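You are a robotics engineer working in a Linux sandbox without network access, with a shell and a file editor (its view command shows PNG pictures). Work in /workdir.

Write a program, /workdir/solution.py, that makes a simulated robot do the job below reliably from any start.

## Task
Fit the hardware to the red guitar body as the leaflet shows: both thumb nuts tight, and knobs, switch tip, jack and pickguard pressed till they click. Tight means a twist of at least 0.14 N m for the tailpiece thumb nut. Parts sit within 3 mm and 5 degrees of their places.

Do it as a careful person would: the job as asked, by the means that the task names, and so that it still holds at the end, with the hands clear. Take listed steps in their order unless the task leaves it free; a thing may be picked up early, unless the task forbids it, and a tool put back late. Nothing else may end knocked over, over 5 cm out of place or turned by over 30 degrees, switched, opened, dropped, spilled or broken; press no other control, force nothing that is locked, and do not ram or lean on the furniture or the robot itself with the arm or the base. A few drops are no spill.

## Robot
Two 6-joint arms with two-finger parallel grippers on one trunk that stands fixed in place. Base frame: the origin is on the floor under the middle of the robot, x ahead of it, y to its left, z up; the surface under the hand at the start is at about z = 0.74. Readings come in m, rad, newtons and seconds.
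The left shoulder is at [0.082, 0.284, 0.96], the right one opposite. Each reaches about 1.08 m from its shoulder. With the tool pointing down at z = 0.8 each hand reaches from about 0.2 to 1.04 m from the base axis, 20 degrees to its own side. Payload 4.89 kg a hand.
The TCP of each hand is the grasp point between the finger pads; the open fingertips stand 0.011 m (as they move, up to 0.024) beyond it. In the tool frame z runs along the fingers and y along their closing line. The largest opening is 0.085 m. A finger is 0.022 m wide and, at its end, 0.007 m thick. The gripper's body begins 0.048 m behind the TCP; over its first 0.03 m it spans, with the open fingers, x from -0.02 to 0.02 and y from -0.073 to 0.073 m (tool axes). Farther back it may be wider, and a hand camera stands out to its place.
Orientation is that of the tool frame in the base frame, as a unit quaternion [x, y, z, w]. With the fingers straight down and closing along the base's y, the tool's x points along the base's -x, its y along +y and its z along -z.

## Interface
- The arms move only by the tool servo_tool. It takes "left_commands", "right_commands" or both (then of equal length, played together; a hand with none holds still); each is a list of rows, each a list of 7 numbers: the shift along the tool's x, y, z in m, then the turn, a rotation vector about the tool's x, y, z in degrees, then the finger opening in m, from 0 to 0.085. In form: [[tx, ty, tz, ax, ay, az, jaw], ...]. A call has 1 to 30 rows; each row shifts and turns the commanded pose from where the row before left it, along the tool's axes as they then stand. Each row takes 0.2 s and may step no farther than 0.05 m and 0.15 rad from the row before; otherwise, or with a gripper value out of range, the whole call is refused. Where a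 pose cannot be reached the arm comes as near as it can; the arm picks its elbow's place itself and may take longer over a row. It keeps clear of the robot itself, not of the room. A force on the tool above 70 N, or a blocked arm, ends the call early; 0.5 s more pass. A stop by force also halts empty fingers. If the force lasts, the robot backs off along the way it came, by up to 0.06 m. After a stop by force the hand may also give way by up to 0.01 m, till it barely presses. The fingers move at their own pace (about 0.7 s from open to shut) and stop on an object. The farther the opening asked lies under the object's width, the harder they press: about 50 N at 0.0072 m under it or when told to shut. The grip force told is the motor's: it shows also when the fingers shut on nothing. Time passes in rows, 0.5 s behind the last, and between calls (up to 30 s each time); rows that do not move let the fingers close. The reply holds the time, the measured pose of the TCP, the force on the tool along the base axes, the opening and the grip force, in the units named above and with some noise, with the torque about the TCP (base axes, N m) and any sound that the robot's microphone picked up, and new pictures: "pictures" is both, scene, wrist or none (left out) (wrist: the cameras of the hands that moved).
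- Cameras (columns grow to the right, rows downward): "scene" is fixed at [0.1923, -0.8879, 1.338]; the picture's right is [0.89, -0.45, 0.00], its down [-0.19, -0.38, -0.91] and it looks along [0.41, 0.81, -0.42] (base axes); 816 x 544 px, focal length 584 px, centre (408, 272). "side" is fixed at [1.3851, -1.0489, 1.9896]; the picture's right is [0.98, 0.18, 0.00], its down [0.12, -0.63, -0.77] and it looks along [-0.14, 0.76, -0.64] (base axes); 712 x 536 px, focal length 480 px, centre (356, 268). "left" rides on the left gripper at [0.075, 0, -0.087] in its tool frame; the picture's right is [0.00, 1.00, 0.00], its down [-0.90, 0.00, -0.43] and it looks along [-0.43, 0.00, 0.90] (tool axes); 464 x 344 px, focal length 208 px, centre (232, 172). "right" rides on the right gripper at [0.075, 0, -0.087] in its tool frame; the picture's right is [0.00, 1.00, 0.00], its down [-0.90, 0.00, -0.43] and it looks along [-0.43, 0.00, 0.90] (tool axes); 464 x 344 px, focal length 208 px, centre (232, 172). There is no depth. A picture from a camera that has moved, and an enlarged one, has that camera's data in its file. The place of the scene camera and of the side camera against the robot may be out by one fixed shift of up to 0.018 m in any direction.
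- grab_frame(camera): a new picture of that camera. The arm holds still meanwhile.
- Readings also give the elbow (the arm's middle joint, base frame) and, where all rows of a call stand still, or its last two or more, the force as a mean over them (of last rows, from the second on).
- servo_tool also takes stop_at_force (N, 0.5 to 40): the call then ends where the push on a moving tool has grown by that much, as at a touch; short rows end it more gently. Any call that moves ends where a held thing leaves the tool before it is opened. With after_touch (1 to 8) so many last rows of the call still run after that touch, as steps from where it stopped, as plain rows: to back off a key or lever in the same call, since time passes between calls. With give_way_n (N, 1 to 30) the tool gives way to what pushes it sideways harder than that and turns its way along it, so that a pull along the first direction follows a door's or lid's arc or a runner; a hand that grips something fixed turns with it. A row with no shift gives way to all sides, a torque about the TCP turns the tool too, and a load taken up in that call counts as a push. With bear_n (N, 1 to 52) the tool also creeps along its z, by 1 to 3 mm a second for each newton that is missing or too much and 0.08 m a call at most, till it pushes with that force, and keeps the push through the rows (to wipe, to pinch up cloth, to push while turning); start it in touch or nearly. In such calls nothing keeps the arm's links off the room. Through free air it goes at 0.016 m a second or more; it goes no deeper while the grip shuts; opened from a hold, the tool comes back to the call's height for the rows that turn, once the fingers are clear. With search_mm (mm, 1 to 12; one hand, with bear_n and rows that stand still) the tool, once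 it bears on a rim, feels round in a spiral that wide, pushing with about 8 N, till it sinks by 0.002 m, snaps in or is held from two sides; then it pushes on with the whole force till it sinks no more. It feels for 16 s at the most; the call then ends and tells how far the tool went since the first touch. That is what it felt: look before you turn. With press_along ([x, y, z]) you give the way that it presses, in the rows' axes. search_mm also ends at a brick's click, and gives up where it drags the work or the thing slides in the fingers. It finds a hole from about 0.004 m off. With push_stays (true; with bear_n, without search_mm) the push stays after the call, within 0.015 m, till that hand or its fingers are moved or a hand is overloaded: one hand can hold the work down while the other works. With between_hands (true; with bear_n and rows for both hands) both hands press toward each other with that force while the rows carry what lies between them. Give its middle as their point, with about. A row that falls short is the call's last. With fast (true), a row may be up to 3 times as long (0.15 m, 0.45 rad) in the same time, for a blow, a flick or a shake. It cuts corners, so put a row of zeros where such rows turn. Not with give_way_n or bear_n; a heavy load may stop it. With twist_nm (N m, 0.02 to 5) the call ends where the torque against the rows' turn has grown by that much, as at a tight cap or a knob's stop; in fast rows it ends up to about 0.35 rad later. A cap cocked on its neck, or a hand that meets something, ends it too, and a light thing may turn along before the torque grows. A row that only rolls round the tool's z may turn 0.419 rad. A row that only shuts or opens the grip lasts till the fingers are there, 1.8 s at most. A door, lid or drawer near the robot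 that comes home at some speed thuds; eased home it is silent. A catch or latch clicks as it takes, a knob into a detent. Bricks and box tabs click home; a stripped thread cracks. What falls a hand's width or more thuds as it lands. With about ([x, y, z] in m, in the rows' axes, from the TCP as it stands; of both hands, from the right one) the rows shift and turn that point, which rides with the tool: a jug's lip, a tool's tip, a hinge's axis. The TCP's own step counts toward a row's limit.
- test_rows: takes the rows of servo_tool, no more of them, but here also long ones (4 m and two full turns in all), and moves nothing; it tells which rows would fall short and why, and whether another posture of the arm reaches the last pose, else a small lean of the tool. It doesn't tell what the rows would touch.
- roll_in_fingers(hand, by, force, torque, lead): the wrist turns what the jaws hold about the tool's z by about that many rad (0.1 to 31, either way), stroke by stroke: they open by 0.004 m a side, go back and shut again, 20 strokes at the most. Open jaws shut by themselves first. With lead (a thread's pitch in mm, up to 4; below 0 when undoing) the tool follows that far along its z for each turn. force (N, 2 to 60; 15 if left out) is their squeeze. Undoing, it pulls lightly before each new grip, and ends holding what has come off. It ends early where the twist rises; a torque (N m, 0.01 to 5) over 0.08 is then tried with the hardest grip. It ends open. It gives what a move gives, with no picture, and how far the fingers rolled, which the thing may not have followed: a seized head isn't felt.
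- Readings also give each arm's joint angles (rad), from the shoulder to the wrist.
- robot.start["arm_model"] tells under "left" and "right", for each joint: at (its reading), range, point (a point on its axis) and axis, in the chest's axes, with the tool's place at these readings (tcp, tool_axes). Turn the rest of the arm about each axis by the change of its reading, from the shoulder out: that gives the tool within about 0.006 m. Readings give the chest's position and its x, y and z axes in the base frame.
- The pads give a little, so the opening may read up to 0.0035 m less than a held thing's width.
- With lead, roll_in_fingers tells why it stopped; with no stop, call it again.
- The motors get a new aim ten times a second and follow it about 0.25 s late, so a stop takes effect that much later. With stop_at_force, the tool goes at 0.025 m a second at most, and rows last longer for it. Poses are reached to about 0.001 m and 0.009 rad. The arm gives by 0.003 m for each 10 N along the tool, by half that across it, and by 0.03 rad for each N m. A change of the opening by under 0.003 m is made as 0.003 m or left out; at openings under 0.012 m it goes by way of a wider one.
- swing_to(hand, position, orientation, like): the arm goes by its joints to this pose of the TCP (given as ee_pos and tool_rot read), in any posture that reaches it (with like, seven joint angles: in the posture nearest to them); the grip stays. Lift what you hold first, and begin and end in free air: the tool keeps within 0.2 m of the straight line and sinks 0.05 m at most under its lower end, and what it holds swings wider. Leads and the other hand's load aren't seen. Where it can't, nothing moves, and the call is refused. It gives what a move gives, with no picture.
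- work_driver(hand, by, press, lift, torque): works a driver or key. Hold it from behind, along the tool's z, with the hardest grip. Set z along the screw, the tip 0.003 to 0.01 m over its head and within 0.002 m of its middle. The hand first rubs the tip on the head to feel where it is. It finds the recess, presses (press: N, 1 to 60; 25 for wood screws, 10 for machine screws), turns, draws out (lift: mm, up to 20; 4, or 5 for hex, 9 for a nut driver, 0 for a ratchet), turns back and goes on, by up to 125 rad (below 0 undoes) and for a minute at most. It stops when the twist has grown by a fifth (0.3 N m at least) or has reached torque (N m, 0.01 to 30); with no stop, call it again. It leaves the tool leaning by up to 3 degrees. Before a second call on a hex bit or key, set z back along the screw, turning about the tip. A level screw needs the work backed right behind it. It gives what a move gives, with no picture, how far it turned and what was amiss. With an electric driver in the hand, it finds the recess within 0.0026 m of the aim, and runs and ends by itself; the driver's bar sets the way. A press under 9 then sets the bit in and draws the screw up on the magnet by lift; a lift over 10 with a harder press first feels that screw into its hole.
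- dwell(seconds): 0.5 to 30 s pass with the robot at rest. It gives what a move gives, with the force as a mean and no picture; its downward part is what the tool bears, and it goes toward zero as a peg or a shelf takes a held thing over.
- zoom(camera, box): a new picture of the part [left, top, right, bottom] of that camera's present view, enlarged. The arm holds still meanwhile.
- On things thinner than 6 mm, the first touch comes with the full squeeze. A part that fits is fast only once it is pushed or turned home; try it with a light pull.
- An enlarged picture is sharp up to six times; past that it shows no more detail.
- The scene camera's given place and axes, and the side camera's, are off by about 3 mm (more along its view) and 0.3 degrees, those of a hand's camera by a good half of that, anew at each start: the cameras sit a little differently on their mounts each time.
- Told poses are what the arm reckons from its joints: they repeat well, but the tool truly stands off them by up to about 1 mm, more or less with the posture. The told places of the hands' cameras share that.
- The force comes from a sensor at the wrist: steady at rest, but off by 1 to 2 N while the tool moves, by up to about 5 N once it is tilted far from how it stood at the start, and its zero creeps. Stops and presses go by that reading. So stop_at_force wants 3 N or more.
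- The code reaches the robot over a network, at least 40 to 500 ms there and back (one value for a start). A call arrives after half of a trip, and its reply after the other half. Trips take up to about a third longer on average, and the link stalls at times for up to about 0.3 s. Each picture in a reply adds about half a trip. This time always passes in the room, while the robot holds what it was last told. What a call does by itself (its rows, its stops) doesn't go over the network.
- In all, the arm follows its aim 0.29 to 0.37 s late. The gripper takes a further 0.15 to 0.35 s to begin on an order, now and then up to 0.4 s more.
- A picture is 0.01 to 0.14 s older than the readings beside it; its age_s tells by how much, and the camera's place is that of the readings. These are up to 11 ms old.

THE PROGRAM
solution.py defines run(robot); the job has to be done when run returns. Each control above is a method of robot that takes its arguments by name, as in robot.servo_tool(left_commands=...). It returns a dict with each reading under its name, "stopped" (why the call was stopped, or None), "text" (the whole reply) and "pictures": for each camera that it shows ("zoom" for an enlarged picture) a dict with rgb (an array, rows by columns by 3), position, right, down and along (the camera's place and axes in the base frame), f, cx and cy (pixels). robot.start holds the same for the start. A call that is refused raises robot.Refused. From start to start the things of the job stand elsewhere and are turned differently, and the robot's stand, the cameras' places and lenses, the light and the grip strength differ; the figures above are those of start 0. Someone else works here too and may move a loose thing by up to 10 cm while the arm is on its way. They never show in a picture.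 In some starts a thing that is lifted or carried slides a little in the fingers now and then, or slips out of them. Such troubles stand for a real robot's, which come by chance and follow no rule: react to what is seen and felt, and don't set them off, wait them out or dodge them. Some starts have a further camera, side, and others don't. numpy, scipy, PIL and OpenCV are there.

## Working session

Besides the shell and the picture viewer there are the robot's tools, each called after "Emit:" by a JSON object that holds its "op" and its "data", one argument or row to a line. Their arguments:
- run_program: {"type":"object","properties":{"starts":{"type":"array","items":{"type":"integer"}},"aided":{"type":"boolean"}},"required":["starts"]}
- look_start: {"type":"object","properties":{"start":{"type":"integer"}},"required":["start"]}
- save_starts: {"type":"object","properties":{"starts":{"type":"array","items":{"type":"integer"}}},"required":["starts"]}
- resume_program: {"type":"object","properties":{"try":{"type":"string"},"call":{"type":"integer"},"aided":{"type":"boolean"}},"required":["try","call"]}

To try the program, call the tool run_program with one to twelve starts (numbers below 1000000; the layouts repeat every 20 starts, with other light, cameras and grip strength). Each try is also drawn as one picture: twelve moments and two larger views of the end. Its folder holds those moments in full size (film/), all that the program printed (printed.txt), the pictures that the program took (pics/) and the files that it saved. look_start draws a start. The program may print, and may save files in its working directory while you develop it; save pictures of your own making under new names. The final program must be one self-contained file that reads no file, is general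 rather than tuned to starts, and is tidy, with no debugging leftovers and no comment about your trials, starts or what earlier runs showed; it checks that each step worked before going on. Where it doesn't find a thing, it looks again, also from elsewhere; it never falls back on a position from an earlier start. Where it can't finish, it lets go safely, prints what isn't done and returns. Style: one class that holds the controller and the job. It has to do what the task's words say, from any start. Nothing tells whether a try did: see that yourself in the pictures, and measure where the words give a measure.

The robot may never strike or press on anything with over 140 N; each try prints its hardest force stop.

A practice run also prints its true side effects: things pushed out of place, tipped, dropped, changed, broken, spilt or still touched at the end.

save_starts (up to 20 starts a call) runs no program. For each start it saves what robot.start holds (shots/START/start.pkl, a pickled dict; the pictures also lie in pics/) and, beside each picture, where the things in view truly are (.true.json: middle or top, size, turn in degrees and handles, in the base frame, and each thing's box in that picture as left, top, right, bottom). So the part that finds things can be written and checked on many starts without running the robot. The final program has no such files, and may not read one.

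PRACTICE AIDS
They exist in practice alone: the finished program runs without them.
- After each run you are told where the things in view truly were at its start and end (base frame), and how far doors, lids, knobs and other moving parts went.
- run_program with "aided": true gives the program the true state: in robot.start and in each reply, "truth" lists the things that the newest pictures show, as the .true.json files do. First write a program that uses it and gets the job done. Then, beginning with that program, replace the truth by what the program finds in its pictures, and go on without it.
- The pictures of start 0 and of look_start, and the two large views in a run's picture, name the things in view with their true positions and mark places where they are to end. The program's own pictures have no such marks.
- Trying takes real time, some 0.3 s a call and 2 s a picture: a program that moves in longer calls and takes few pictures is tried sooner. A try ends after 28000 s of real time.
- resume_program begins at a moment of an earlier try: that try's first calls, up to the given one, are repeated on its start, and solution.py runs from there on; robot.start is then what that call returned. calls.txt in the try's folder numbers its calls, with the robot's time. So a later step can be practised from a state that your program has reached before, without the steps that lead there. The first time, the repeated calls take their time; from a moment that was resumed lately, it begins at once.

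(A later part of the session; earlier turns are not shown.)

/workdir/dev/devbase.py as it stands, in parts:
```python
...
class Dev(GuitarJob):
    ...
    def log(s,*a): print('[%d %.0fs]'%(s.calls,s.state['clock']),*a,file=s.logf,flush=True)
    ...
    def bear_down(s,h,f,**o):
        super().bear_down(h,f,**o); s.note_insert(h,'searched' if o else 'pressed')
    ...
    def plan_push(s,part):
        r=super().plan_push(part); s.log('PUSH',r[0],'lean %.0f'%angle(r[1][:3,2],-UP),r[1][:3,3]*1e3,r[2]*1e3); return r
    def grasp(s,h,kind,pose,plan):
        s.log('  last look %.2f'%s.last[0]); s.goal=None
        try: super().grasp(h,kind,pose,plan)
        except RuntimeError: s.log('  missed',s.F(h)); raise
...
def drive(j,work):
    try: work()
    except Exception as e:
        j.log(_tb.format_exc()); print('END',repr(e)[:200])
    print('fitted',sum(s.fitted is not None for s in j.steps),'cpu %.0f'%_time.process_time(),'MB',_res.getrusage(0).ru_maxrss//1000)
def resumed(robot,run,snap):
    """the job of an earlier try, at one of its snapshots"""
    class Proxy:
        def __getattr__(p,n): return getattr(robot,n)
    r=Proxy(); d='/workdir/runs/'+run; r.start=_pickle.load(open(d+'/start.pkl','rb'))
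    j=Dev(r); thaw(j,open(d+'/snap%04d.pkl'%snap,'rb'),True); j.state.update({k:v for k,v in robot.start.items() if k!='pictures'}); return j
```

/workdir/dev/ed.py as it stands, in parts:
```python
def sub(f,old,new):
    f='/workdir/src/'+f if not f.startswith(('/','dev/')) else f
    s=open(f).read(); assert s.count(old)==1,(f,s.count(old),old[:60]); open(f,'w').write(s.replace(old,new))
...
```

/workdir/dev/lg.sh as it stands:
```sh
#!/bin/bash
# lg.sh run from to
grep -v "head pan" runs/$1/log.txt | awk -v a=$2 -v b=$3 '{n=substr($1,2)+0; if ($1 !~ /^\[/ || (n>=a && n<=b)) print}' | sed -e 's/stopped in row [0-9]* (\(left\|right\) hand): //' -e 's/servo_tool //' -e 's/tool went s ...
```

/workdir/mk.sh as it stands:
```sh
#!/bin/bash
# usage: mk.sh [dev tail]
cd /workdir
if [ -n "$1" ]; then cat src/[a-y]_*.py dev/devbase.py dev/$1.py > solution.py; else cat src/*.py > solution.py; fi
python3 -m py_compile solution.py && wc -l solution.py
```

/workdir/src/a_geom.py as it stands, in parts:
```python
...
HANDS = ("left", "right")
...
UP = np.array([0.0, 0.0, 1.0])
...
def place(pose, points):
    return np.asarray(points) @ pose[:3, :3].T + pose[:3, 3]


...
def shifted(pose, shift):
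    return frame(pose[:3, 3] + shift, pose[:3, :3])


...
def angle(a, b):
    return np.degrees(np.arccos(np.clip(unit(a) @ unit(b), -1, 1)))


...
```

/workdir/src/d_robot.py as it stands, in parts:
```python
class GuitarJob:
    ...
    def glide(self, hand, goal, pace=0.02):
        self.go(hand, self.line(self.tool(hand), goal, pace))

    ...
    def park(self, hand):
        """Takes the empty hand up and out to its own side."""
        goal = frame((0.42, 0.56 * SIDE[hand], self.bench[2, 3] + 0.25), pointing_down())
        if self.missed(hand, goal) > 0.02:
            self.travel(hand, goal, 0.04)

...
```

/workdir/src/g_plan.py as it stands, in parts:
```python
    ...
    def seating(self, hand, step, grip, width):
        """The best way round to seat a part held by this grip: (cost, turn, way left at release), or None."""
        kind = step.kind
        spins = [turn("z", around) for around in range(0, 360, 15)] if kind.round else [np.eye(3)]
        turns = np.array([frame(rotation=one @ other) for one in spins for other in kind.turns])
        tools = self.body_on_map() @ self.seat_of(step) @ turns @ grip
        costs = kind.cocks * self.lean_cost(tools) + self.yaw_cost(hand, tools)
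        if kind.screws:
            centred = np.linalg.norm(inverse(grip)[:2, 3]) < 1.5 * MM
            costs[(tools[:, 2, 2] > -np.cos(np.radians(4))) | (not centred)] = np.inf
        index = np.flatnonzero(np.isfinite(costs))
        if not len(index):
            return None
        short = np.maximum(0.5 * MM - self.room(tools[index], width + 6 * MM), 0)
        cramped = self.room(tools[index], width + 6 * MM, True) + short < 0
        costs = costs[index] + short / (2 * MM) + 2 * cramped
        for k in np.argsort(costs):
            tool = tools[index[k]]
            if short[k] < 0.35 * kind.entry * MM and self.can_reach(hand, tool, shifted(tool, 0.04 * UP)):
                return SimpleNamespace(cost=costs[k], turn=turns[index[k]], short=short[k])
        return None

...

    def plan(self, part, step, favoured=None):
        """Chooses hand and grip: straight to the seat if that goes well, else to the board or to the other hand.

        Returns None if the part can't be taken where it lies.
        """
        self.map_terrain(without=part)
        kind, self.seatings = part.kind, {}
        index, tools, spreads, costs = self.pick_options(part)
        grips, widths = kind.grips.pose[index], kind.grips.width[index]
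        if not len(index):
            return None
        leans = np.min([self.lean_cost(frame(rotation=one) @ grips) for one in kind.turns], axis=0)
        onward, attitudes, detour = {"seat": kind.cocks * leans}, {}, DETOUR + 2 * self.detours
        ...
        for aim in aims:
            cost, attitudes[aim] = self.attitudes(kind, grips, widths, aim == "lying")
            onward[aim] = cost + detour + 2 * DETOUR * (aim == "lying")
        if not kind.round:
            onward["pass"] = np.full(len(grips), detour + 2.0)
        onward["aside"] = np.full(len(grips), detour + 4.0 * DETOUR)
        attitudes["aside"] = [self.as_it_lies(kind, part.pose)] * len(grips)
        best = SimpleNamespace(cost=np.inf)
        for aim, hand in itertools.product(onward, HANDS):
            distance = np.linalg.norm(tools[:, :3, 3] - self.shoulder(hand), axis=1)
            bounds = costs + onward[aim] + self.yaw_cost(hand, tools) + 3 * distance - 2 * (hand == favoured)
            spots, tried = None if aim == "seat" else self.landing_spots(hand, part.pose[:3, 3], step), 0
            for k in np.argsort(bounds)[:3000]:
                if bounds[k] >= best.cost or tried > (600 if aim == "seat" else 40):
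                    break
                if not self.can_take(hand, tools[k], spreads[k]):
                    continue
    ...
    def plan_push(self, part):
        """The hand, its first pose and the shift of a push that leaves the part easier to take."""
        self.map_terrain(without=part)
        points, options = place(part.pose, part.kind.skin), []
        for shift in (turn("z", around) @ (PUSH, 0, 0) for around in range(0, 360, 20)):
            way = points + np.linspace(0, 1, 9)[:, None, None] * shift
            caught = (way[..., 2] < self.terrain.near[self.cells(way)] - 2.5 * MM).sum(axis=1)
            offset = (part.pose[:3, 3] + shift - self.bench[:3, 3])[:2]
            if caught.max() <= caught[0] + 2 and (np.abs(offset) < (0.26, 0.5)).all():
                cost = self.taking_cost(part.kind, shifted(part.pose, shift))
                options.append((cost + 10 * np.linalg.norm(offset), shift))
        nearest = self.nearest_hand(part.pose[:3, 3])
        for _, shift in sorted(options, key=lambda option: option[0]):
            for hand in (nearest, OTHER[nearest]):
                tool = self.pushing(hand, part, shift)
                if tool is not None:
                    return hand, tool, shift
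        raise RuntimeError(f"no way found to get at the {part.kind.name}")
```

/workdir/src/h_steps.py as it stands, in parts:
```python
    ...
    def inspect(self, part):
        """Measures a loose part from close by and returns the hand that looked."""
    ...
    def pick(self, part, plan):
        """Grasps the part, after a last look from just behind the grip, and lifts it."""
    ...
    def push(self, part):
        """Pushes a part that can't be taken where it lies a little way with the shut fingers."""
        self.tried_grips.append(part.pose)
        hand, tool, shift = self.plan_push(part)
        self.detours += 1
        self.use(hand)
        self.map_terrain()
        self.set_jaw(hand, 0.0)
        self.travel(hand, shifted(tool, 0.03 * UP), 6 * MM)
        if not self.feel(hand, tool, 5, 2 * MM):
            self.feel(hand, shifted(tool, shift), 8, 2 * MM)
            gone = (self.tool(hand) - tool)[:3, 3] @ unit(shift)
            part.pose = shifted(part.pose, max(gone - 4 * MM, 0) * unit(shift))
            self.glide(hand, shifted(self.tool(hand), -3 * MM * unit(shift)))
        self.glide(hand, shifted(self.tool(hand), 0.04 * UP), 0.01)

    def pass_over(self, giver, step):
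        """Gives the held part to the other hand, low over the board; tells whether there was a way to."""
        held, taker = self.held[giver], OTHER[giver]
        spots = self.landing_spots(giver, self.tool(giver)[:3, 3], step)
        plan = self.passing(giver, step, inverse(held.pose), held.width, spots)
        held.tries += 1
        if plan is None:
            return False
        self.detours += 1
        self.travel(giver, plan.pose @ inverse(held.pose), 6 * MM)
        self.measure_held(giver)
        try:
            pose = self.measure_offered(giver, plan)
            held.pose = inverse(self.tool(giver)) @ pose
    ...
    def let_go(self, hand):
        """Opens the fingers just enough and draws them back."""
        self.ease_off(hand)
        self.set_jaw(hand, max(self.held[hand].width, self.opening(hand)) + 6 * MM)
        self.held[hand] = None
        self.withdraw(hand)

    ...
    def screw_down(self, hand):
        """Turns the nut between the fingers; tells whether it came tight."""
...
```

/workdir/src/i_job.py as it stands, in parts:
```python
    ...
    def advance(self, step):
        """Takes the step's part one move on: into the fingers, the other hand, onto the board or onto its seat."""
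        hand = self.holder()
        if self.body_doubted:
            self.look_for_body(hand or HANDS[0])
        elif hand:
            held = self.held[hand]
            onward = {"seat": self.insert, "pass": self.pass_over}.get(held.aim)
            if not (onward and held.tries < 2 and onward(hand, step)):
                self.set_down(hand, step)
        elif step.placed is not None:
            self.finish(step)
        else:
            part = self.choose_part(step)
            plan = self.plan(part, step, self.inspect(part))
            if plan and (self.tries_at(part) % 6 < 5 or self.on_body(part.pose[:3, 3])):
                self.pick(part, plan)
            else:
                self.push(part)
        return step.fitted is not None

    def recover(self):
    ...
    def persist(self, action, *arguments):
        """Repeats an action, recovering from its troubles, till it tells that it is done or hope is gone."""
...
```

Emit:
{"op": "run_program", "data": {
  "starts": [183,184,192,189,187,197],
  "aided": true
}}

```text
start 183: the program ran to its end; ended at 354 s after 231 calls; force stops 0; side effects: none; picture: runs/019_start183/film.png
truly, at the start (base frame, m): cream bar pickup middle [1.013, 0.284, 0.752], turned -59.0 degrees; black bar pickup middle [0.822, 0.363, 0.761], turned -23.0 degrees; six-saddle bridge middle [0.694, 0.259, 0.755], turned -76.0 degrees; stop tailpiece middle [0.625, 0.16, 0.754], turned 1.0 degrees; control plate middle [0.935, -0.294, 0.763], turned 178.0 degrees; amber control knob middle [0.81, -0.265, 0.757], turned -90.0 degrees; amber control knob middle [0.841, -0.332, 0.757], turned 92.0 degrees; amber control knob middle [0.774, -0.421, 0.752], turned 7.0 degrees; tailpiece thumb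 nut middle [0.64, 0.343, 0.754], turned -77.0 degrees; tailpiece thumb nut middle [0.595, 0.388, 0.75], turned 88.0 degrees; switch tip middle [0.951, -0.357, 0.746], turned -90.0 degrees; output jack cup middle [0.613, -0.143, 0.762], turned -90.0 degrees; raised pickguard middle [0.608, -0.357, 0.753], turned -59.0 degrees; blue patch plug middle [0.855, 0.432, 0.747], turned -90.0 degrees; blue patch plug middle [0.855, 0.474, 0.747], turned -90.0 degrees; red patch plug middle [0.855, 0.516, 0.747], turned -90.0 degrees
truly, at the end (base frame, m): cream bar pickup middle [1.013, 0.284, 0.752], turned -59.0 degrees; black bar pickup middle [0.822, 0.363, 0.761], turned -23.0 degrees; six-saddle bridge middle [0.694, 0.259, 0.755], turned -76.0 degrees; stop tailpiece middle [0.625, 0.16, 0.754], turned 1.0 degrees; control plate middle [0.696, 0.069, 0.788], turned -90.0 degrees; amber control knob middle [0.81, -0.265, 0.757], turned -90.0 degrees; amber control knob middle [0.841, -0.332, 0.757], turned 92.0 degrees; amber control knob middle [0.774, -0.421, 0.752], turned 7.0 degrees; tailpiece thumb nut middle [0.64, 0.343, 0.754], turned -77.0 degrees; tailpiece thumb nut middle [0.595, 0.388, 0.75], turned 88.0 degrees; switch tip middle [0.696, 0.02, 0.803], turned 53.0 degrees; output jack cup middle [0.613, -0.143, 0.762], turned -90.0 degrees; raised pickguard middle [0.608, -0.357, 0.753], turned -59.0 degrees
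fitted 2 cpu 107 MB 439

start 184: the program ran to its end; ended at 324 s after 219 calls; force stops 0; side effects: none; picture: runs/019_start184/film.png
truly, at the start (base frame, m): cream bar pickup middle [0.895, 0.198, 0.752], turned -4.0 degrees; black bar pickup middle [0.884, 0.333, 0.76], turned -76.0 degrees; six-saddle bridge middle [0.75, 0.355, 0.755], turned 118.0 degrees; stop tailpiece middle [0.55, 0.348, 0.753], turned -40.0 degrees; control plate middle [0.83, -0.325, 0.764], turned -90.0 degrees; amber control knob middle [0.959, -0.273, 0.748], turned 177.0 degrees; amber control knob middle [0.771, -0.272, 0.757], turned 79.0 degrees; amber control knob middle [0.667, -0.423, 0.748], turned 84.0 degrees; tailpiece thumb nut middle [0.591, 0.282, 0.754], turned -89.0 degrees; tailpiece thumb nut middle [0.684, 0.355, 0.754], turned 83.0 degrees; output jack cup middle [0.709, -0.254, 0.762], turned 25.0 degrees; raised pickguard middle [0.552, -0.405, 0.749], turned -46.0 degrees; guitar work board middle [0.715, -0.01, 0.752], turned -90.0 degrees; half-size guitar body middle [0.734, -0.005, 0.779], turned -90.0 degrees; blue patch plug middle [0.805, 0.432, 0.747], turned -90.0 degrees; blue patch plug middle [0.805, 0.474, 0.747], turned -90.0 degrees
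truly, at the end (base frame, m): cream bar pickup middle [0.895, 0.198, 0.752], turned -4.0 degrees; black bar pickup middle [0.884, 0.333, 0.76], turned -76.0 degrees; six-saddle bridge middle [0.75, 0.355, 0.755], turned 118.0 degrees; stop tailpiece middle [0.55, 0.348, 0.753], turned -40.0 degrees; control plate middle [0.646, 0.07, 0.788], turned -90.0 degrees; amber control knob middle [0.959, -0.273, 0.748], turned 177.0 degrees; amber control knob middle [0.771, -0.272, 0.757], turned 79.0 degrees; amber control knob middle [0.667, -0.423, 0.748], turned 84.0 degrees; tailpiece thumb nut middle [0.591, 0.282, 0.754], turned -89.0 degrees; tailpiece thumb nut middle [0.684, 0.355, 0.754], turned 83.0 degrees; switch tip middle [0.646, 0.02, 0.803], turned 21.0 degrees; output jack cup middle [0.709, -0.254, 0.762], turned 25.0 degrees; raised pickguard middle [0.552, -0.405, 0.749], turned -46.0 degrees
fitted 2 cpu 102 MB 434

start 192: the program ran to its end; ended at 379 s after 229 calls; force stops 0; side effects: none; picture: runs/019_start192/film.png
truly, at the start (base frame, m): cream bar pickup middle [0.844, 0.28, 0.761], turned 92.0 degrees; black bar pickup middle [0.846, 0.36, 0.761], turned 23.0 degrees; six-saddle bridge middle [0.582, 0.141, 0.755], turned -1.0 degrees; stop tailpiece middle [0.685, 0.262, 0.754], turned 136.0 degrees; control plate middle [0.906, -0.33, 0.761], turned 133.0 degrees; amber control knob middle [0.76, -0.265, 0.757], turned -90.0 degrees; amber control knob middle [0.798, -0.295, 0.757], turned 155.0 degrees; amber control knob middle [0.692, -0.232, 0.757], turned 36.0 degrees; tailpiece thumb nut middle [0.605, 0.318, 0.754], turned 87.0 degrees; tailpiece thumb nut middle [0.758, 0.372, 0.754],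 turned 47.0 degrees; switch tip middle [0.841, -0.426, 0.746], turned -82.0 degrees; output jack cup middle [0.564, -0.253, 0.762], turned 64.0 degrees; raised pickguard middle [0.59, -0.378, 0.757], turned -54.0 degrees; half-size guitar body middle [0.734, -0.005, 0.779], turned -90.0 degrees; guitar work board middle [0.715, -0.01, 0.752], turned -90.0 degrees; blue patch plug middle [0.805, 0.432, 0.747], turned -90.0 degrees
truly, at the end (base frame, m): cream bar pickup middle [0.844, 0.28, 0.761], turned 92.0 degrees; black bar pickup middle [0.846, 0.36, 0.761], turned 23.0 degrees; six-saddle bridge middle [0.582, 0.141, 0.755], turned -1.0 degrees; stop tailpiece middle [0.685, 0.262, 0.754], turned 136.0 degrees; control plate middle [0.646, 0.069, 0.788], turned -90.0 degrees; amber control knob middle [0.76, -0.265, 0.757], turned -90.0 degrees; amber control knob middle [0.798, -0.295, 0.757], turned 155.0 degrees; amber control knob middle [0.692, -0.232, 0.757], turned 36.0 degrees; tailpiece thumb nut middle [0.605, 0.318, 0.754], turned 87.0 degrees; tailpiece thumb nut middle [0.758, 0.372, 0.754], turned 47.0 degrees; switch tip middle [0.646, 0.019, 0.803], turned 66.0 degrees; output jack cup middle [0.564, -0.253, 0.762], turned 64.0 degrees; raised pickguard middle [0.59, -0.378, 0.757], turned -54.0 degrees
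fitted 2 cpu 127 MB 437

start 189: the program ran to its end; ended at 495 s after 332 calls; force stops 0; side effects: none; picture: runs/019_start189/film.png
truly, at the start (base frame, m): cream bar pickup middle [0.924, 0.27, 0.761], turned 82.0 degrees; black bar pickup middle [0.843, 0.412, 0.761], turned -9.0 degrees; six-saddle bridge middle [0.629, 0.0, 0.755], turned 8.0 degrees; stop tailpiece middle [0.699, 0.387, 0.754], turned -126.0 degrees; control plate middle [0.929, -0.255, 0.764], turned -126.0 degrees; amber control knob middle [0.81, -0.215, 0.757], turned -90.0 degrees; amber control knob middle [0.825, -0.256, 0.757], turned 16.0 degrees; amber control knob middle [0.675, -0.238, 0.757], turned -129.0 degrees; tailpiece thumb nut middle [0.633, 0.296, 0.754], turned 30.0 degrees; tailpiece thumb nut middle [0.778, 0.291, 0.754], turned -91.0 degrees; switch tip middle [0.587, -0.099, 0.746], turned -93.0 degrees; output jack cup middle [0.592, -0.133, 0.753], turned -20.0 degrees; raised pickguard middle [0.672, -0.335, 0.753], turned -84.0 degrees; half-size guitar body middle [0.784, 0.045, 0.779], turned -90.0 degrees; guitar work board middle [0.765, 0.04, 0.752], turned -90.0 degrees; yellow patch plug middle [0.855, -0.402, 0.747], turned -90.0 degrees
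truly, at the end (base frame, m): cream bar pickup middle [0.924, 0.27, 0.761], turned 82.0 degrees; black bar pickup middle [0.843, 0.412, 0.761], turned -9.0 degrees; six-saddle bridge middle [0.629, 0.0, 0.755], turned 8.0 degrees; stop tailpiece middle [0.699, 0.387, 0.754], turned -126.0 degrees; control plate middle [0.695, 0.119, 0.788], turned -90.0 degrees; amber control knob middle [0.81, -0.215, 0.757], turned -90.0 degrees; amber control knob middle [0.825, -0.256, 0.757], turned 16.0 degrees; amber control knob middle [0.675, -0.238, 0.757], turned -129.0 degrees; tailpiece thumb nut middle [0.633, 0.296, 0.754], turned 30.0 degrees; tailpiece thumb nut middle [0.778, 0.291, 0.754], turned -91.0 degrees; switch tip middle [0.695, 0.069, 0.804], turned 80.0 degrees; output jack cup middle [0.592, -0.133, 0.753], turned -20.0 degrees; raised pickguard middle [0.672, -0.335, 0.753], turned -84.0 degrees
fitted 2 cpu 211 MB 441

start 187: the program ran to its end; ended at 636 s after 315 calls; force stops 0; side effects: none; picture: runs/019_start187/film.png
truly, at the start (base frame, m): cream bar pickup middle [0.808, 0.257, 0.761], turned 137.0 degrees; black bar pickup middle [0.939, 0.304, 0.752], turned -117.0 degrees; six-saddle bridge middle [0.608, 0.37, 0.755], turned 92.0 degrees; stop tailpiece middle [0.592, 0.298, 0.754], turned 31.0 degrees; control plate middle [0.855, -0.274, 0.764], turned 84.0 degrees; amber control knob middle [0.776, -0.271, 0.757], turned -112.0 degrees; amber control knob middle [0.76, -0.325, 0.757], turned -90.0 degrees; amber control knob middle [0.562, -0.31, 0.757], turned 83.0 degrees; tailpiece thumb nut middle [0.689, 0.304, 0.754], turned -36.0 degrees; tailpiece thumb nut middle [0.667, 0.229, 0.754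], turned -153.0 degrees; switch tip middle [0.687, -0.249, 0.755], turned 145.0 degrees; output jack cup middle [0.721, -0.379, 0.762], turned 36.0 degrees; raised pickguard middle [0.613, -0.271, 0.758], turned -90.0 degrees; blue patch plug middle [0.805, 0.432, 0.747], turned -90.0 degrees; blue patch plug middle [0.805, 0.474, 0.747], turned -90.0 degrees; red patch plug middle [0.805, 0.516, 0.747], turned -90.0 degrees
truly, at the end (base frame, m): cream bar pickup middle [0.808, 0.257, 0.761], turned 137.0 degrees; black bar pickup middle [0.939, 0.304, 0.752], turned -117.0 degrees; six-saddle bridge middle [0.608, 0.37, 0.755], turned 92.0 degrees; stop tailpiece middle [0.735, 0.089, 0.795], turned 90.0 degrees; control plate middle [0.645, 0.07, 0.788], turned -90.0 degrees; amber control knob middle [0.776, -0.271, 0.757], turned -112.0 degrees; amber control knob middle [0.76, -0.325, 0.757], turned -90.0 degrees; amber control knob middle [0.562, -0.31, 0.757], turned 83.0 degrees; tailpiece thumb nut middle [0.689, 0.304, 0.754], turned -36.0 degrees; tailpiece thumb nut middle [0.776, 0.089, 0.806], turned 164.0 degrees; switch tip middle [0.645, 0.02, 0.803], turned 51.0 degrees; output jack cup middle [0.721, -0.379, 0.762], turned 36.0 degrees; raised pickguard middle [0.613, -0.271, 0.758], turned -90.0 degrees
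fitted 4 cpu 107 MB 438

start 197: the program ran to its end; ended at 626 s after 314 calls; force stops 0; side effects: none; picture: runs/019_start197/film.png
truly, at the start (base frame, m): cream bar pickup middle [0.847, 0.205, 0.761], turned -34.0 degrees; black bar pickup middle [0.945, 0.266, 0.757], turned 8.0 degrees; six-saddle bridge middle [0.641, 0.209, 0.755], turned 104.0 degrees; stop tailpiece middle [0.676, 0.339, 0.754], turned 99.0 degrees; control plate middle [0.955, -0.334, 0.761], turned 12.0 degrees; amber control knob middle [0.819, -0.332, 0.757], turned -89.0 degrees; amber control knob middle [0.858, -0.351, 0.757], turned 176.0 degrees; amber control knob middle [0.709, -0.473, 0.753], turned -99.0 degrees; tailpiece thumb nut middle [0.788, 0.291, 0.754], turned 50.0 degrees; tailpiece thumb nut middle [0.612, 0.278, 0.754], turned 15.0 degrees; switch tip middle [0.611, -0.283, 0.755], turned 46.0 degrees; output jack cup middle [0.946, -0.471, 0.752], turned 59.0 degrees; raised pickguard middle [0.706, -0.35, 0.758], turned 161.0 degrees; guitar work board middle [0.765, -0.06, 0.752], turned -90.0 degrees; half-size guitar body middle [0.784, -0.055, 0.779], turned -90.0 degrees; blue patch plug middle [0.855, 0.382, 0.747], turned -90.0 degrees
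truly, at the end (base frame, m): cream bar pickup middle [0.847, 0.205, 0.761], turned -34.0 degrees; black bar pickup middle [0.945, 0.266, 0.757], turned 7.0 degrees; six-saddle bridge middle [0.641, 0.209, 0.755], turned 104.0 degrees; stop tailpiece middle [0.785, 0.039, 0.795], turned 90.0 degrees; control plate middle [0.695, 0.019, 0.788], turned -90.0 degrees; amber control knob middle [0.819, -0.332, 0.757], turned -89.0 degrees; amber control knob middle [0.858, -0.351, 0.757], turned 176.0 degrees; amber control knob middle [0.709, -0.473, 0.753], turned -98.0 degrees; tailpiece thumb nut middle [0.788, 0.291, 0.754], turned 50.0 degrees; tailpiece thumb nut middle [0.826, 0.039, 0.806], turned -174.0 degrees; switch tip middle [0.696, -0.031, 0.803], turned 26.0 degrees; output jack cup middle [0.946, -0.471, 0.752], turned 59.0 degrees; raised pickguard middle [0.706, -0.35, 0.758], turned 160.0 degrees
fitted 4 cpu 127 MB 464
```

```bash
cd /workdir; for s in 183 184 192 189 197; do r=019_start$s; echo == $r; n=$(grep -E "inspect switch tip" runs/$r/log.txt | head -1 | sed 's/^\[\([0-9]*\).*/\1/'); dev/lg.sh $r $n 999 190 | grep -vE "last look|body 0" ; done
```

```text
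== 019_start183
[124 171s] inspect switch tip [ 951.3 -356.7  745.2] tilt 89.4 share 0.71 rating 0.42 | truth d [ 0.3  0.3 -0.8] tilt 90
[124 171s] plan aside right cost 33.5 lean 3 grip lean 90 width 11.8 spread 26.0 in hand [ 0.   0.  19.4] [ -0. -90.  -0.] t 0
[137 193s]   held 0.85  [-0.2 -0.  -0.2] [ 0.   0.4 -0. ] w 11.2
[143 206s]   held 0.81  [ 0.1  0.  -0.1] [ 0. -0.  0.] w 11.2
[146 213s]     let go F [-0.7  0.1  0.3] w 11.2 sprang [0. 0. 0.]
[147 215s] set down [ 882.1 -285.3  754.5] tilt 90 lean 3
[153 225s] inspect switch tip [ 881.8 -285.7  754.4] tilt 89.9 share 0.74 rating 0.34 | truth d [ 0.8  0.3 -0.6] tilt 90
[153 225s] plan upright right cost 21.3 lean 45 grip lean 45 width 11.8 spread 26.0 in hand [ 6.  -0.  24.7] [ 17.6 134.1   7.3] t 0
[168 252s]   held 0.59  [-0.4  0.1  0. ] [0.1 0.2 0.1] w 11.2
[174 265s]   held 0.73  [-0.1 -0.   0.1] [0.1 0.1 0.1] w 11.2
[176 270s]     let go F [0.5 0.6 0.1] w 11.2 sprang [-0.1  0.   0. ]
[177 272s] set down [ 880.2 -285.3  758.6] tilt 10 lean 35
[189 288s] inspect switch tip [ 881.2 -287.7  756.2] tilt 0.7 share 0.66 rating 0.41 | truth d [ 0.2  0.3 -0.8] tilt 0
[189 288s] plan seat right cost 2.2 lean 1 grip lean 0 width 11.8 spread 26.0 in hand [-0.   0.  19.8] [  23.5 -178.5   -0. ] t 1
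[204 315s]   held 0.76  [-0.1 -0.  -0.1] [ 0.   0.4 -0. ] w 11.2
[212 324s]   held 0.77  [0. 0. 0.] [-0.1  0.1 -0. ] w 11.2
[213 326s]     over [-0.  0. 12.] F [-0.5  0.3  0. ] w 11.2
[214 329s]     felt [-0.2  0.5  4.3] F [-0.3  0.9 -1. ] w 11.2
[215 332s]   > heard: snap
[219 338s]     pressed [ 0.9  1.5 -9.6] F [1.1 2.2 3.1] w 11.2
[220 340s]     let go F [1.1 2.2 3.1] w 11.2 sprang [-0.7 -0.9 -0.3]
[230 349s] EXAM switch tip ok share 0.66 aside 0.5 above -0.7 lean 0.2 fast | truth d [ 0.6 -0.1 -1.3] tilt 0
== 019_start184
[117 153s] inspect switch tip [ 882.4 -399.3  746.4] tilt 90.2 share 0.80 rating 0.45 | truth d [ 0.4 -0.3  0.4] tilt 90
[117 153s] plan aside right cost 33.7 lean 7 grip lean 90 width 15.7 spread 30.0 in hand [ 9.   0.  20.4] [  -0.  -127.3 -127.3] t 0
[132 179s]   held 0.86  [0.2 0.1 0.1] [ 0.  -0.   0.1] w 15.6
[138 189s]   held 0.82  [0.  0.  0.1] [-0. -0. -0.] w 15.6
[140 194s]     let go F [-0.2  0.   2.6] w 15.6 sprang [ 0.   0.  -1.1]
[141 196s] set down [ 816.  -360.3  755.1] tilt 90 lean 7
[147 204s] inspect switch tip [ 816.9 -358.4  755.1] tilt 91.6 share 0.84 rating 0.38 | truth d [-0.1 -0.4  0.1] tilt 90
[147 204s] plan upright right cost 21.9 lean 32 grip lean 60 width 11.8 spread 26.0 in hand [ 3.   0.  22.8] [ 15.7 119.2   9.1] t 0
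[162 230s]   held 0.83  [-0.7  0.  -0. ] [0.  0.1 0.1] w 11.2
[168 241s]   held 0.88  [-0.1  0.   0.1] [-0.   0.2 -0.1] w 11.2
[170 246s]     let go F [-1.6 -0.7 -0.4] w 11.2 sprang [0.  0.  0.1]
[171 248s] set down [ 815.7 -360.1  761.1] tilt 10 lean 49
[177 257s] inspect switch tip [ 816.5 -361.7  756.8] tilt 0.9 share 0.67 rating 0.41 | truth d [ 0.5  0.3 -0.2] tilt 0
[177 257s] plan seat right cost 1.9 lean 1 grip lean 0 width 11.8 spread 26.0 in hand [-0.   0.  19.8] [  -0. -180.   -0.] t 1
[192 282s]   held 0.77  [ 0.1 -0.   0.1] [ 0.3  0.4 -0. ] w 12.0
[200 292s]   held 0.72  [ 0.  0. -0.] [-0.1  0.6 -0. ] w 12.0
[204 299s]     over [-0.3 -0.9 11.9] F [ 0.2  0.1 -0.1] w 12.0
[205 301s]     felt [-0.2 -0.9  9.6] F [ 0.1 -0.1  0.8] w 12.0
[206 303s]     felt [-0.2 -1.   9.6] F [0.2 0.  0.9] w 12.0
[207 309s]   > the right : [0.0007, 0.0027, -0.0102] | heard: snap | it sank and bears again, or is held from two sides
[207 309s]     searched [ 0.6  1.6 -0.5] F [-0.2  0.   1.7] w 12.0
[208 311s]     let go F [-0.2  0.   1.7] w 12.0 sprang [-0.1  0.   0. ]
[218 319s] EXAM switch tip ok share 0.66 aside 0.6 above 0.3 lean 0.3 fast | truth d [ 0.2 -0.7 -0.2] tilt 0
== 019_start192
[118 175s] inspect switch tip [ 841.4 -426.5  746.1] tilt 89.7 share 0.81 rating 0.43 | truth d [ 0.4 -0.5  0.1] tilt 90
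[118 175s] plan aside right cost 35.0 lean 35 grip lean 90 width 15.7 spread 30.0 in hand [-6.   0.  21.2] [ -41.8 -100.8 -100.8] t 0
[133 204s]   held 0.76 SLID [1.4 0.2 0.4] [-0.1  0.   0.1] w 15.7
[140 221s]   held 0.78  [0.1 0.1 0.1] [-0.1  0.1  0.1] w 15.7
[143 228s]     let go F [0.1 0.2 0.7] w 15.7 sprang [0. 0. 0.]
[144 230s] set down [ 816.7 -360.4  755.4] tilt 90 lean 35
[150 240s] inspect switch tip [ 817.1 -360.8  755. ] tilt 89.4 share 0.82 rating 0.36 | truth d [0.1 0.2 0. ] tilt 90
[150 240s] plan upright right cost 21.8 lean 45 grip lean 45 width 11.8 spread 26.0 in hand [ 6.   0.  25.4] [ 17.6 134.1   7.3] t 0
[165 268s]   held 0.49  [ 0.3 -0.1  0.1] [-0.2 -0.6 -0.2] w 9.5
[171 280s]   held 0.64 SLID [-3.5  0.1  4.5] [-0.5 -4.5 -0.5] w 9.5
[177 290s]   held 0.65  [ 0.   0.1 -0. ] [-0.2  0.4 -0.2] w 9.5
[180 298s]     let go F [-1.8 -0.4  0.8] w 9.5 sprang [0. 0. 0.]
[181 299s] set down [ 816.8 -360.1  756.5] tilt 0 lean 50
[187 309s] inspect switch tip [ 817.5 -360.7  756.6] tilt 0.9 share 0.67 rating 0.42 | truth d [ 0.5 -0.7 -0.4] tilt 0
[187 309s] plan seat right cost 1.8 lean 1 grip lean 0 width 11.8 spread 26.0 in hand [-0.   0.  19.8] [  -0. -180.   -0.] t 1
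[202 335s]   held 0.73  [-0.2 -0.  -0.2] [-0.1  0.5  0. ] w 11.2
[210 345s]   held 0.72  [ 0.   0.  -0.1] [0.  0.2 0. ] w 11.2
[214 353s]     over [-0.5  0.6 11.9] F [ 0.3 -0.5 -0.1] w 11.2
[215 355s]     felt [-0.7  0.4  8.7] F [ 0.7 -0.7  0.8] w 11.2
[216 357s]     felt [-0.7  0.2  8.7] F [ 0.7 -0.6  1. ] w 11.2
[217 362s]   > the right : [0.0026, 0.0004, -0.0107] | heard: snap | it sank and bears again, or is held from two sides
[217 362s]     searched [ 2.   0.7 -2.2] F [ 0.6 -0.6 -0.5] w 11.2
[218 364s]     let go F [ 0.6 -0.6 -0.5] w 11.2 sprang [ 0.1 -0.1  1.2]
[228 373s] EXAM switch tip ok share 0.56 aside 0.6 above 0.1 lean 0.2 fast | truth d [ 0.2 -0.1  0.2] tilt 1
== 019_start189
[117 148s] inspect switch tip [586.9 -98.5 746.7] tilt 90.1 share 0.77 rating 0.44 | truth d [-0.1  0.5  0.7] tilt 90
[117 148s] plan NONE
[117 148s] TROUBLE no way found to get at the switch tip
[123 159s] inspect switch tip [586.9 -98.7 746.7] tilt 89.9 share 0.77 rating 0.44 | truth d [-0.1  0.3  0.7] tilt 90
[123 159s] plan NONE
[123 159s] TROUBLE no way found to get at the switch tip
[129 169s] inspect switch tip [586.8 -98.6 746.8] tilt 90.0 share 0.83 rating 0.49 | truth d [-0.2  0.4  0.8] tilt 90
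[129 169s] plan NONE
[129 169s] TROUBLE no way found to get at the switch tip
[135 179s] inspect switch tip [586.8 -98.7 746.7] tilt 90.1 share 0.83 rating 0.50 | truth d [-0.2  0.3  0.7] tilt 90
[135 179s] plan NONE
[135 179s] TROUBLE no way found to get at the switch tip
[141 190s] inspect switch tip [586.8 -98.6 746.8] tilt 89.8 share 0.80 rating 0.46 | truth d [-0.2  0.4  0.8] tilt 90
[141 190s] plan NONE
[141 190s] TROUBLE no way found to get at the switch tip
[147 200s] inspect switch tip [587.  -98.6 746.4] tilt 90.0 share 0.80 rating 0.47 | truth d [-0.   0.4  0.4] tilt 90
[147 200s] plan NONE
[147 200s] TROUBLE no way found to get at the switch tip
[153 210s] inspect switch tip [586.8 -98.6 746.5] tilt 89.9 share 0.84 rating 0.51 | truth d [-0.2  0.4  0.5] tilt 90
[153 210s] plan NONE
[153 210s] TROUBLE no way found to get at the switch tip
[159 221s] inspect switch tip [586.9 -98.6 746.7] tilt 90.1 share 0.75 rating 0.41 | truth d [-0.1  0.4  0.7] tilt 90
[159 221s] plan NONE
[159 221s] TROUBLE no way found to get at the switch tip
[165 231s] inspect switch tip [587.  -98.7 746.4] tilt 90.2 share 0.78 rating 0.45 | truth d [0.  0.3 0.4] tilt 90
[165 231s] plan NONE
[165 231s] TROUBLE no way found to get at the switch tip
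[171 241s] inspect switch tip [586.9 -98.6 746.7] tilt 89.9 share 0.84 rating 0.51 | truth d [-0.1  0.4  0.7] tilt 90
[171 241s] plan NONE
[171 241s] TROUBLE no way found to get at the switch tip
[177 252s] inspect switch tip [586.8 -98.6 746.8] tilt 90.0 share 0.81 rating 0.47 | truth d [-0.2  0.4  0.8] tilt 90
[177 252s] plan NONE
[177 252s] TROUBLE no way found to get at the switch tip
[183 262s] inspect switch tip [587.  -98.6 746.7] tilt 90.1 share 0.82 rating 0.49 | truth d [-0.   0.4  0.7] tilt 90
[183 262s] plan NONE
[183 262s] TROUBLE no way found to get at the switch tip
[189 272s] inspect switch tip [587.  -98.5 746.9] tilt 89.8 share 0.73 rating 0.40 | truth d [-0.   0.5  0.9] tilt 90
[189 272s] plan NONE
[189 272s] TROUBLE no way found to get at the switch tip
[195 282s] inspect switch tip [587.  -98.7 746.5] tilt 89.9 share 0.78 rating 0.45 | truth d [0.  0.3 0.5] tilt 90
[195 282s] plan NONE
[195 282s] TROUBLE no way found to get at the switch tip
[201 293s] inspect switch tip [586.9 -98.6 746.6] tilt 89.9 share 0.78 rating 0.45 | truth d [-0.1  0.4  0.6] tilt 90
[201 293s] plan NONE
[201 293s] TROUBLE no way found to get at the switch tip
[207 303s] inspect switch tip [587.  -98.6 746.3] tilt 90.1 share 0.83 rating 0.50 | truth d [-0.   0.4  0.3] tilt 90
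[207 303s] plan upright left cost 26.1 lean 60 grip lean 30 width 11.8 spread 16.0 in hand [-6.  -0.  26.1] [173.9   0.  -46.6] t 0
[224 338s]   held 0.65  [-0.7  0.1 -0. ] [-0.  -0.3  0. ] w 9.6
[231 352s]   held 0.82  [-0.1 -0.1  0.2] [-0.  -0.2  0. ] w 9.6
[233 358s]     let go F [ 0.5 -1.6  2.3] w 9.6 sprang [ 0.   0.  -0.9]
[234 360s] set down [ 662.1 -160.5  756.8] tilt 0 lean 29
[241 373s] inspect switch tip [ 662.4 -160.6  757.6] tilt 0.6 share 0.67 rating 0.41 | truth d [-0.6  0.4  0.6] tilt 0
[241 373s] plan seat right cost 1.7 lean 1 grip lean 0 width 11.8 spread 26.0 in hand [-0.   0.  19.8] [  23.5 -178.5   -0. ] t 1
[244 378s] TROUBLE the switch tip is no longer where it was
[256 389s] inspect switch tip [ 662.4 -160.6  757.6] NONE  | truth d [-61.6  21.4   0.6] tilt 0
[256 389s] TROUBLE the switch tip is not where it was expected
[284 399s] SURVEY ['right'] 27s pickguard [ 671. -334.  755.] t9 0.82/0.57; jack [ 592. -133.  755.] t0 0.66/0.42; bridge [629.  -0. 757.] t0 0.57/0.37; knob [ 810. -215.  757.] t0 0.55/0.34
[290 433s] inspect switch tip [ 723.9 -181.4  757. ] tilt 1.3 share 0.64 rating 0.38 | truth d [-0.1  0.6 -0. ] tilt 0
[290 433s] plan seat right cost 1.8 lean 1 grip lean 0 width 11.8 spread 26.0 in hand [-0.   0.  19.8] [  23.5 -178.5   -0. ] t 1
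[305 457s]   held 0.78  [-0.3  0.  -0.1] [ 0.  -0.1 -0. ] w 12.0
[313 466s]   held 0.75  [-0. -0. -0.] [-0.   0.1 -0. ] w 12.0
[317 472s]     over [ 0.5 -0.1 12. ] F [ 0.3 -0.4  0. ] w 12.0
[318 475s]     felt [ 0.5 -0.2  5.1] F [ 0.2 -0.6  0.4] w 12.0
[319 478s]   > heard: snap
[319 478s]     felt [0.5 0.3 0.6] F [-1.6 -1.4  8.6] w 12.0
[321 481s]     let go F [-0.6 -0.9  4.6] w 12.0 sprang [ 0.1 -0.2 -1.9]
[331 489s] EXAM switch tip ok share 0.64 aside 0.3 above 0.6 lean 0.3 fast | truth d [-0.3  0.8  0.3] tilt 1
== 019_start197
[233 499s] inspect switch tip [ 610.5 -282.8  755.3] tilt 90.1 share 0.81 rating 0.48 | truth d [-0.5  0.2  0.3] tilt 90
[233 499s] plan upright right cost 17.3 lean 45 grip lean 45 width 11.8 spread 26.0 in hand [ 3.   0.  24.7] [ 69.2 119.8  28.7] t 0
[248 526s]   held 0.80 SLID [-2.5  0.   4.2] [ 0.1 -0.4  0.1] w 10.0
[254 538s]   held 0.73  [0.2 0.  0. ] [-0.1  1.1 -0.1] w 10.0
[256 544s]     let go F [1.3 1.1 0.7] w 10.0 sprang [0. 0. 0.]
[257 546s] set down [ 675.6 -260.6  755.3] tilt 0 lean 44
[269 558s] inspect switch tip [ 675.6 -260.7  756.8] tilt 0.4 share 0.64 rating 0.38 | truth d [-0.4  0.3 -0.2] tilt 0
[269 558s] plan seat right cost 1.5 lean 0 grip lean 0 width 11.8 spread 26.0 in hand [-0.   0.  19.8] [  46.6 -173.9   -0. ] t 1
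[284 584s]   held 0.78  [-0.8  0.  -0.3] [0.3 0.  0. ] w 11.6
[292 592s]   held 0.73  [ 0. -0. -0.] [ 0.1  0.3 -0. ] w 11.6
[296 599s]     over [ 0.4  0.1 12.1] F [0.3 0.4 0.1] w 11.6
[297 602s]     felt [0.6 0.7 4.1] F [0.3 1.1 0.8] w 11.6
[298 605s]   > heard: snap
[302 611s]     pressed [ 1.3  2.  -8.9] F [1.  2.  4.3] w 11.2
[303 613s]     let go F [1.  2.  4.3] w 11.2 sprang [0. 0. 0.]
[313 621s] EXAM switch tip ok share 0.57 aside 0.1 above -0.1 lean 0.1 fast | truth d [-1.6  0.7 -0. ] tilt 0
```

```bash
cd /workdir && r=019_start187; n=$(grep -E "inspect thumb nut" runs/$r/log.txt | head -1 | sed 's/^\[\([0-9]*\).*/\1/'); dev/lg.sh $r $n $((n+75)) 300 | grep -vE "last look|body 0"; grep EXAM runs/$r/log.txt | tail -1
```

```text
[118 154s] inspect thumb nut [666.6 229.1 754.5] tilt 0.2 share 0.64 rating 0.38 | truth d [-0.4  0.1  0.5] tilt 0
[118 154s] plan seat left cost 1.4 lean 0 grip lean 0 width 21.0 spread 35.0 in hand [ 0.   0.  19.4] [  -0. -180.   -0.] t 0
[133 180s]   held 0.92  [0.4 0.  0.1] [ 0.2 -0.2  0. ] w 19.6
[141 188s]   held 0.86  [-0.1 -0.   0.1] [0.1 0.  0. ] w 19.6
[145 195s]     over [ 0.2 -0.   9.9] F [-0.4  0.2 -0.7] w 19.6
[146 196s]     felt [ 0.1 -0.3  5.8] F [-0.7  0.4 -0.3] w 19.6
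[147 214s]   > roll_in_fingers fingers rolled: 3.002 | strokes: 3
[148 215s]     let go F [-0.5  0.6  0. ] w 29.5 sprang [0. 0. 0.]
[158 225s] EXAM thumb nut ok share 0.72 aside 0.3 above 5.0 lean 0.1  | truth d [-0.5  0.4 -0.7] tilt 0
[164 238s]     felt [ 0.7 -0.6  0. ] F [ 0.3  0.5 -0.6] w 31.1
[165 291s]   > roll_in_fingers fingers rolled: 12.008 | strokes: 6
[166 335s]   > roll_in_fingers fingers rolled: 12.008 | strokes: 5
[167 401s]   > roll_in_fingers fingers rolled: 10.856 | strokes: 7 | stopped: the twist at the wrist rose to the torque asked for
[167 401s]     screwed [ 0.2 -0.2 -3.3] F [ 0.6  0.  -0.7] w 29.5
[178 411s] EXAM thumb nut ok share 0.70 aside 0.1 above -0.2 lean 0.1 fast | truth d [-0.6  0.9 -0.5] tilt 0
[185 425s] inspect control plate [ 854.3 -274.2  763.7] tilt 0.1 share 0.74 rating 0.46 | truth d [-0.7 -0.2 -0.3] tilt 0
[185 425s] plan seat right cost 5.3 lean 0 grip lean 0 width 29.2 spread 43.0 in hand [-0.  -0.  18.7] [-180.   -0.   -0.] t 1
[314 631s] EXAM switch tip ok share 0.68 aside 0.2 above 0.2 lean 0.2 fast | truth d [-0.6 -0.1 -1.1] tilt 0
```

```bash
cd /workdir && cat > /tmp/e4.py <<'E'
exec(open('/workdir/dev/ed.py').read())
sub('h_steps.py','''        if kind.screws:
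            step.fast = self.screw_down(hand)
        elif not step.fast and (kind.clicks or not entered):
            self.bear_down(hand, 45 if kind.clicks else 10, **({} if entered else {"search_mm": 3}))
        self.let_go(hand)
''','''        if kind.screws:
            step.fast = self.screw_down(hand)
        elif not entered:
            self.bear_down(hand, 20 if kind.clicks else 10, search_mm=3)
        for force in (20, 45):
            if kind.clicks and not step.fast:
                self.bear_down(hand, force)
        self.let_go(hand)
''')
sub('g_plan.py','''        """The hand, its first pose and the shift of a push that leaves the part easier to take."""''','''        """The hand, its first pose and the shift of a push that leaves the part easier to take, or None."""''')
sub('g_plan.py','''        raise RuntimeError(f"no way found to get at the {part.kind.name}")
''','''        return None
''')
sub('g_plan.py','''    def plan(self, part, step, favoured=None):''','''    def plan(self, part, step, favoured):''')
sub('g_plan.py','''        Returns None if the part can't be taken where it lies.
''','''        A part that isn't the step's is only set aside. Returns None if the part can't be taken where it lies.
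''')
sub('g_plan.py','''        for aim, hand in itertools.product(onward, HANDS):''','''        for aim, hand in itertools.product(onward if kind is step.kind else ["aside"], HANDS):''')
sub('h_steps.py','''        """Pushes a part that can't be taken where it lies a little way with the shut fingers."""
        self.tried_grips.append(part.pose)
        hand, tool, shift = self.plan_push(part)
        self.detours += 1
''','''        """Pushes a part a little way with the shut fingers; tells whether there was a way to."""
        self.tried_grips.append(part.pose)
        plan = self.plan_push(part)
        if plan is None:
            return False
        hand, tool, shift = plan
        self.detours += 1
''')
sub('h_steps.py','''        self.glide(hand, shifted(self.tool(hand), 0.04 * UP), 0.01)

''','''        self.glide(hand, shifted(self.tool(hand), 0.04 * UP), 0.01)
        return True

    def make_room(self, part, step):
        """Picks up one of the other parts that hem this one in."""
        outline = cKDTree(place(part.pose, part.kind.corners))
        for other in self.loose:
            if other is not part and other.kind.grips and outline.query(place(other.pose, other.kind.skin))[0].min() < 0.03:
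                plan = self.plan(other, step, self.inspect(other))
                if plan:
                    self.pick(other, plan)
                    return
        raise RuntimeError(f"no way found to get at the {part.kind.name}")

''')
sub('h_steps.py','''            if other is not part and other.kind.grips and outline.query(place(other.pose, other.kind.skin))[0].min() < 0.03:
''','''            gap = outline.query(place(other.pose, other.kind.skin))[0].min()
            if other is not part and other.kind.grips and gap < 0.03:
''')
sub('i_job.py','''            else:
                self.push(part)
''','''            elif not self.push(part):
                self.make_room(part, step)
''')
sub('dev/devbase.py',"""r=super().plan_push(part); s.log('PUSH',r[0],'lean %.0f'%angle(r[1][:3,2],-UP),r[1][:3,3]*1e3,r[2]*1e3); return r""","""r=super().plan_push(part)
        if r: s.log('PUSH',r[0],'lean %.0f'%angle(r[1][:3,2],-UP),r[1][:3,3]*1e3,r[2]*1e3)
        else: s.log('PUSH NONE')
        return r""")
E
python3 /tmp/e4.py; ./mk.sh x4; grep -n "def set_down" -A22 src/h_steps.py | head -30; head -5 runs/019_start189/calls.txt; ls runs/019_start189/snap* | head -8
```

```text
2457 solution.py
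369:    def set_down(self, hand, step):
370-        """Sets the held part on the board, as nearly upright as the grip allows."""
371-        held = self.held[hand]
372-        self.map_terrain()
373-        self.detours, step.placed = self.detours + 1, None
374-        for _ in range(3):
375-            pose = self.landing_for(hand, step)
376-            above = shifted(pose, 0.012 * UP) @ inverse(held.pose)
377-            self.travel(hand, above, 6 * MM)
378-            self.settle(hand, above)
379-            if not self.measure_held(hand):
380-                break
381-        goal = pose @ inverse(held.pose)
382-        gap = self.height_over(self.terrain.ground, pose[None], held.kind.skin)[0]
383-        if self.feel(hand, shifted(goal, -2 * MM * UP) if gap < 0.8 * MM else goal, 4):
384-            self.servo(hand, [shifted(self.tool(hand), 0.3 * MM * UP)], rest=1)
385-        pose = self.tool(hand) @ held.pose
386-        self.let_go(hand)
387-        self.note(held.kind, pose)
388-
389-    def landing_for(self, hand, step):
390-        """The pose in which to let the held part go."""
391-        held = self.held[hand]
1 7.5 s servo_tool
2 7.6 s zoom
3 7.7 s zoom
4 12.1 s zoom
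5 14.2 s servo_tool
runs/019_start189/snap0066.pkl
runs/019_start189/snap0087.pkl
runs/019_start189/snap0102.pkl
runs/019_start189/snap0111.pkl
runs/019_start189/snap0117.pkl
runs/019_start189/snap0123.pkl
runs/019_start189/snap0129.pkl
runs/019_start189/snap0135.pkl
```

```bash
cd /workdir && cat > dev/y3.py <<'E'
def run(robot):
    j=resumed(robot,'019_start189',111)
    def work():
        j.persist(j.advance,j.steps[11])
        for h in HANDS: j.park(h)
    drive(j,work)
E
./mk.sh y3
```

```text
2445 solution.py
```

Emit:
{"op": "resume_program", "data": {
  "try": "019_start189",
  "call": 111,
  "aided": true
}}

```text
start 189: the program ran to its end; ended at 337 s after 122 calls; force stops 0; side effects: none; picture: runs/020_start189/film.png
truly, at the start (base frame, m): cream bar pickup middle [0.924, 0.27, 0.761], turned 82.0 degrees; black bar pickup middle [0.843, 0.412, 0.761], turned -9.0 degrees; six-saddle bridge middle [0.629, 0.0, 0.755], turned 8.0 degrees; stop tailpiece middle [0.699, 0.387, 0.754], turned -126.0 degrees; control plate middle [0.929, -0.255, 0.764], turned -126.0 degrees; amber control knob middle [0.81, -0.215, 0.757], turned -90.0 degrees; amber control knob middle [0.825, -0.256, 0.757], turned 16.0 degrees; amber control knob middle [0.675, -0.238, 0.757], turned -129.0 degrees; tailpiece thumb nut middle [0.633, 0.296, 0.754], turned 30.0 degrees; tailpiece thumb nut middle [0.778, 0.291, 0.754], turned -91.0 degrees; switch tip middle [0.587, -0.099, 0.746], turned -93.0 degrees; output jack cup middle [0.592, -0.133, 0.753], turned -20.0 degrees; raised pickguard middle [0.672, -0.335, 0.753], turned -84.0 degrees; half-size guitar body middle [0.784, 0.045, 0.779], turned -90.0 degrees; guitar work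 board middle [0.765, 0.04, 0.752], turned -90.0 degrees; yellow patch plug middle [0.855, -0.402, 0.747], turned -90.0 degrees
truly, at the end (base frame, m): cream bar pickup middle [0.924, 0.269, 0.761], turned 82.0 degrees; black bar pickup middle [0.843, 0.412, 0.761], turned -9.0 degrees; six-saddle bridge middle [0.629, 0.0, 0.755], turned 8.0 degrees; stop tailpiece middle [0.699, 0.387, 0.754], turned -126.0 degrees; control plate middle [0.695, 0.119, 0.788], turned -90.0 degrees; amber control knob middle [0.81, -0.215, 0.757], turned -90.0 degrees; amber control knob middle [0.825, -0.256, 0.757], turned 16.0 degrees; amber control knob middle [0.675, -0.238, 0.757], turned -129.0 degrees; tailpiece thumb nut middle [0.633, 0.296, 0.754], turned 30.0 degrees; tailpiece thumb nut middle [0.778, 0.291, 0.754], turned -91.0 degrees; switch tip middle [0.695, 0.069, 0.804], turned 121.0 degrees; output jack cup middle [0.703, -0.187, 0.762], turned -113.0 degrees; raised pickguard middle [0.672, -0.336, 0.753], turned -84.0 degrees
fitted 2 cpu 15 MB 253
```

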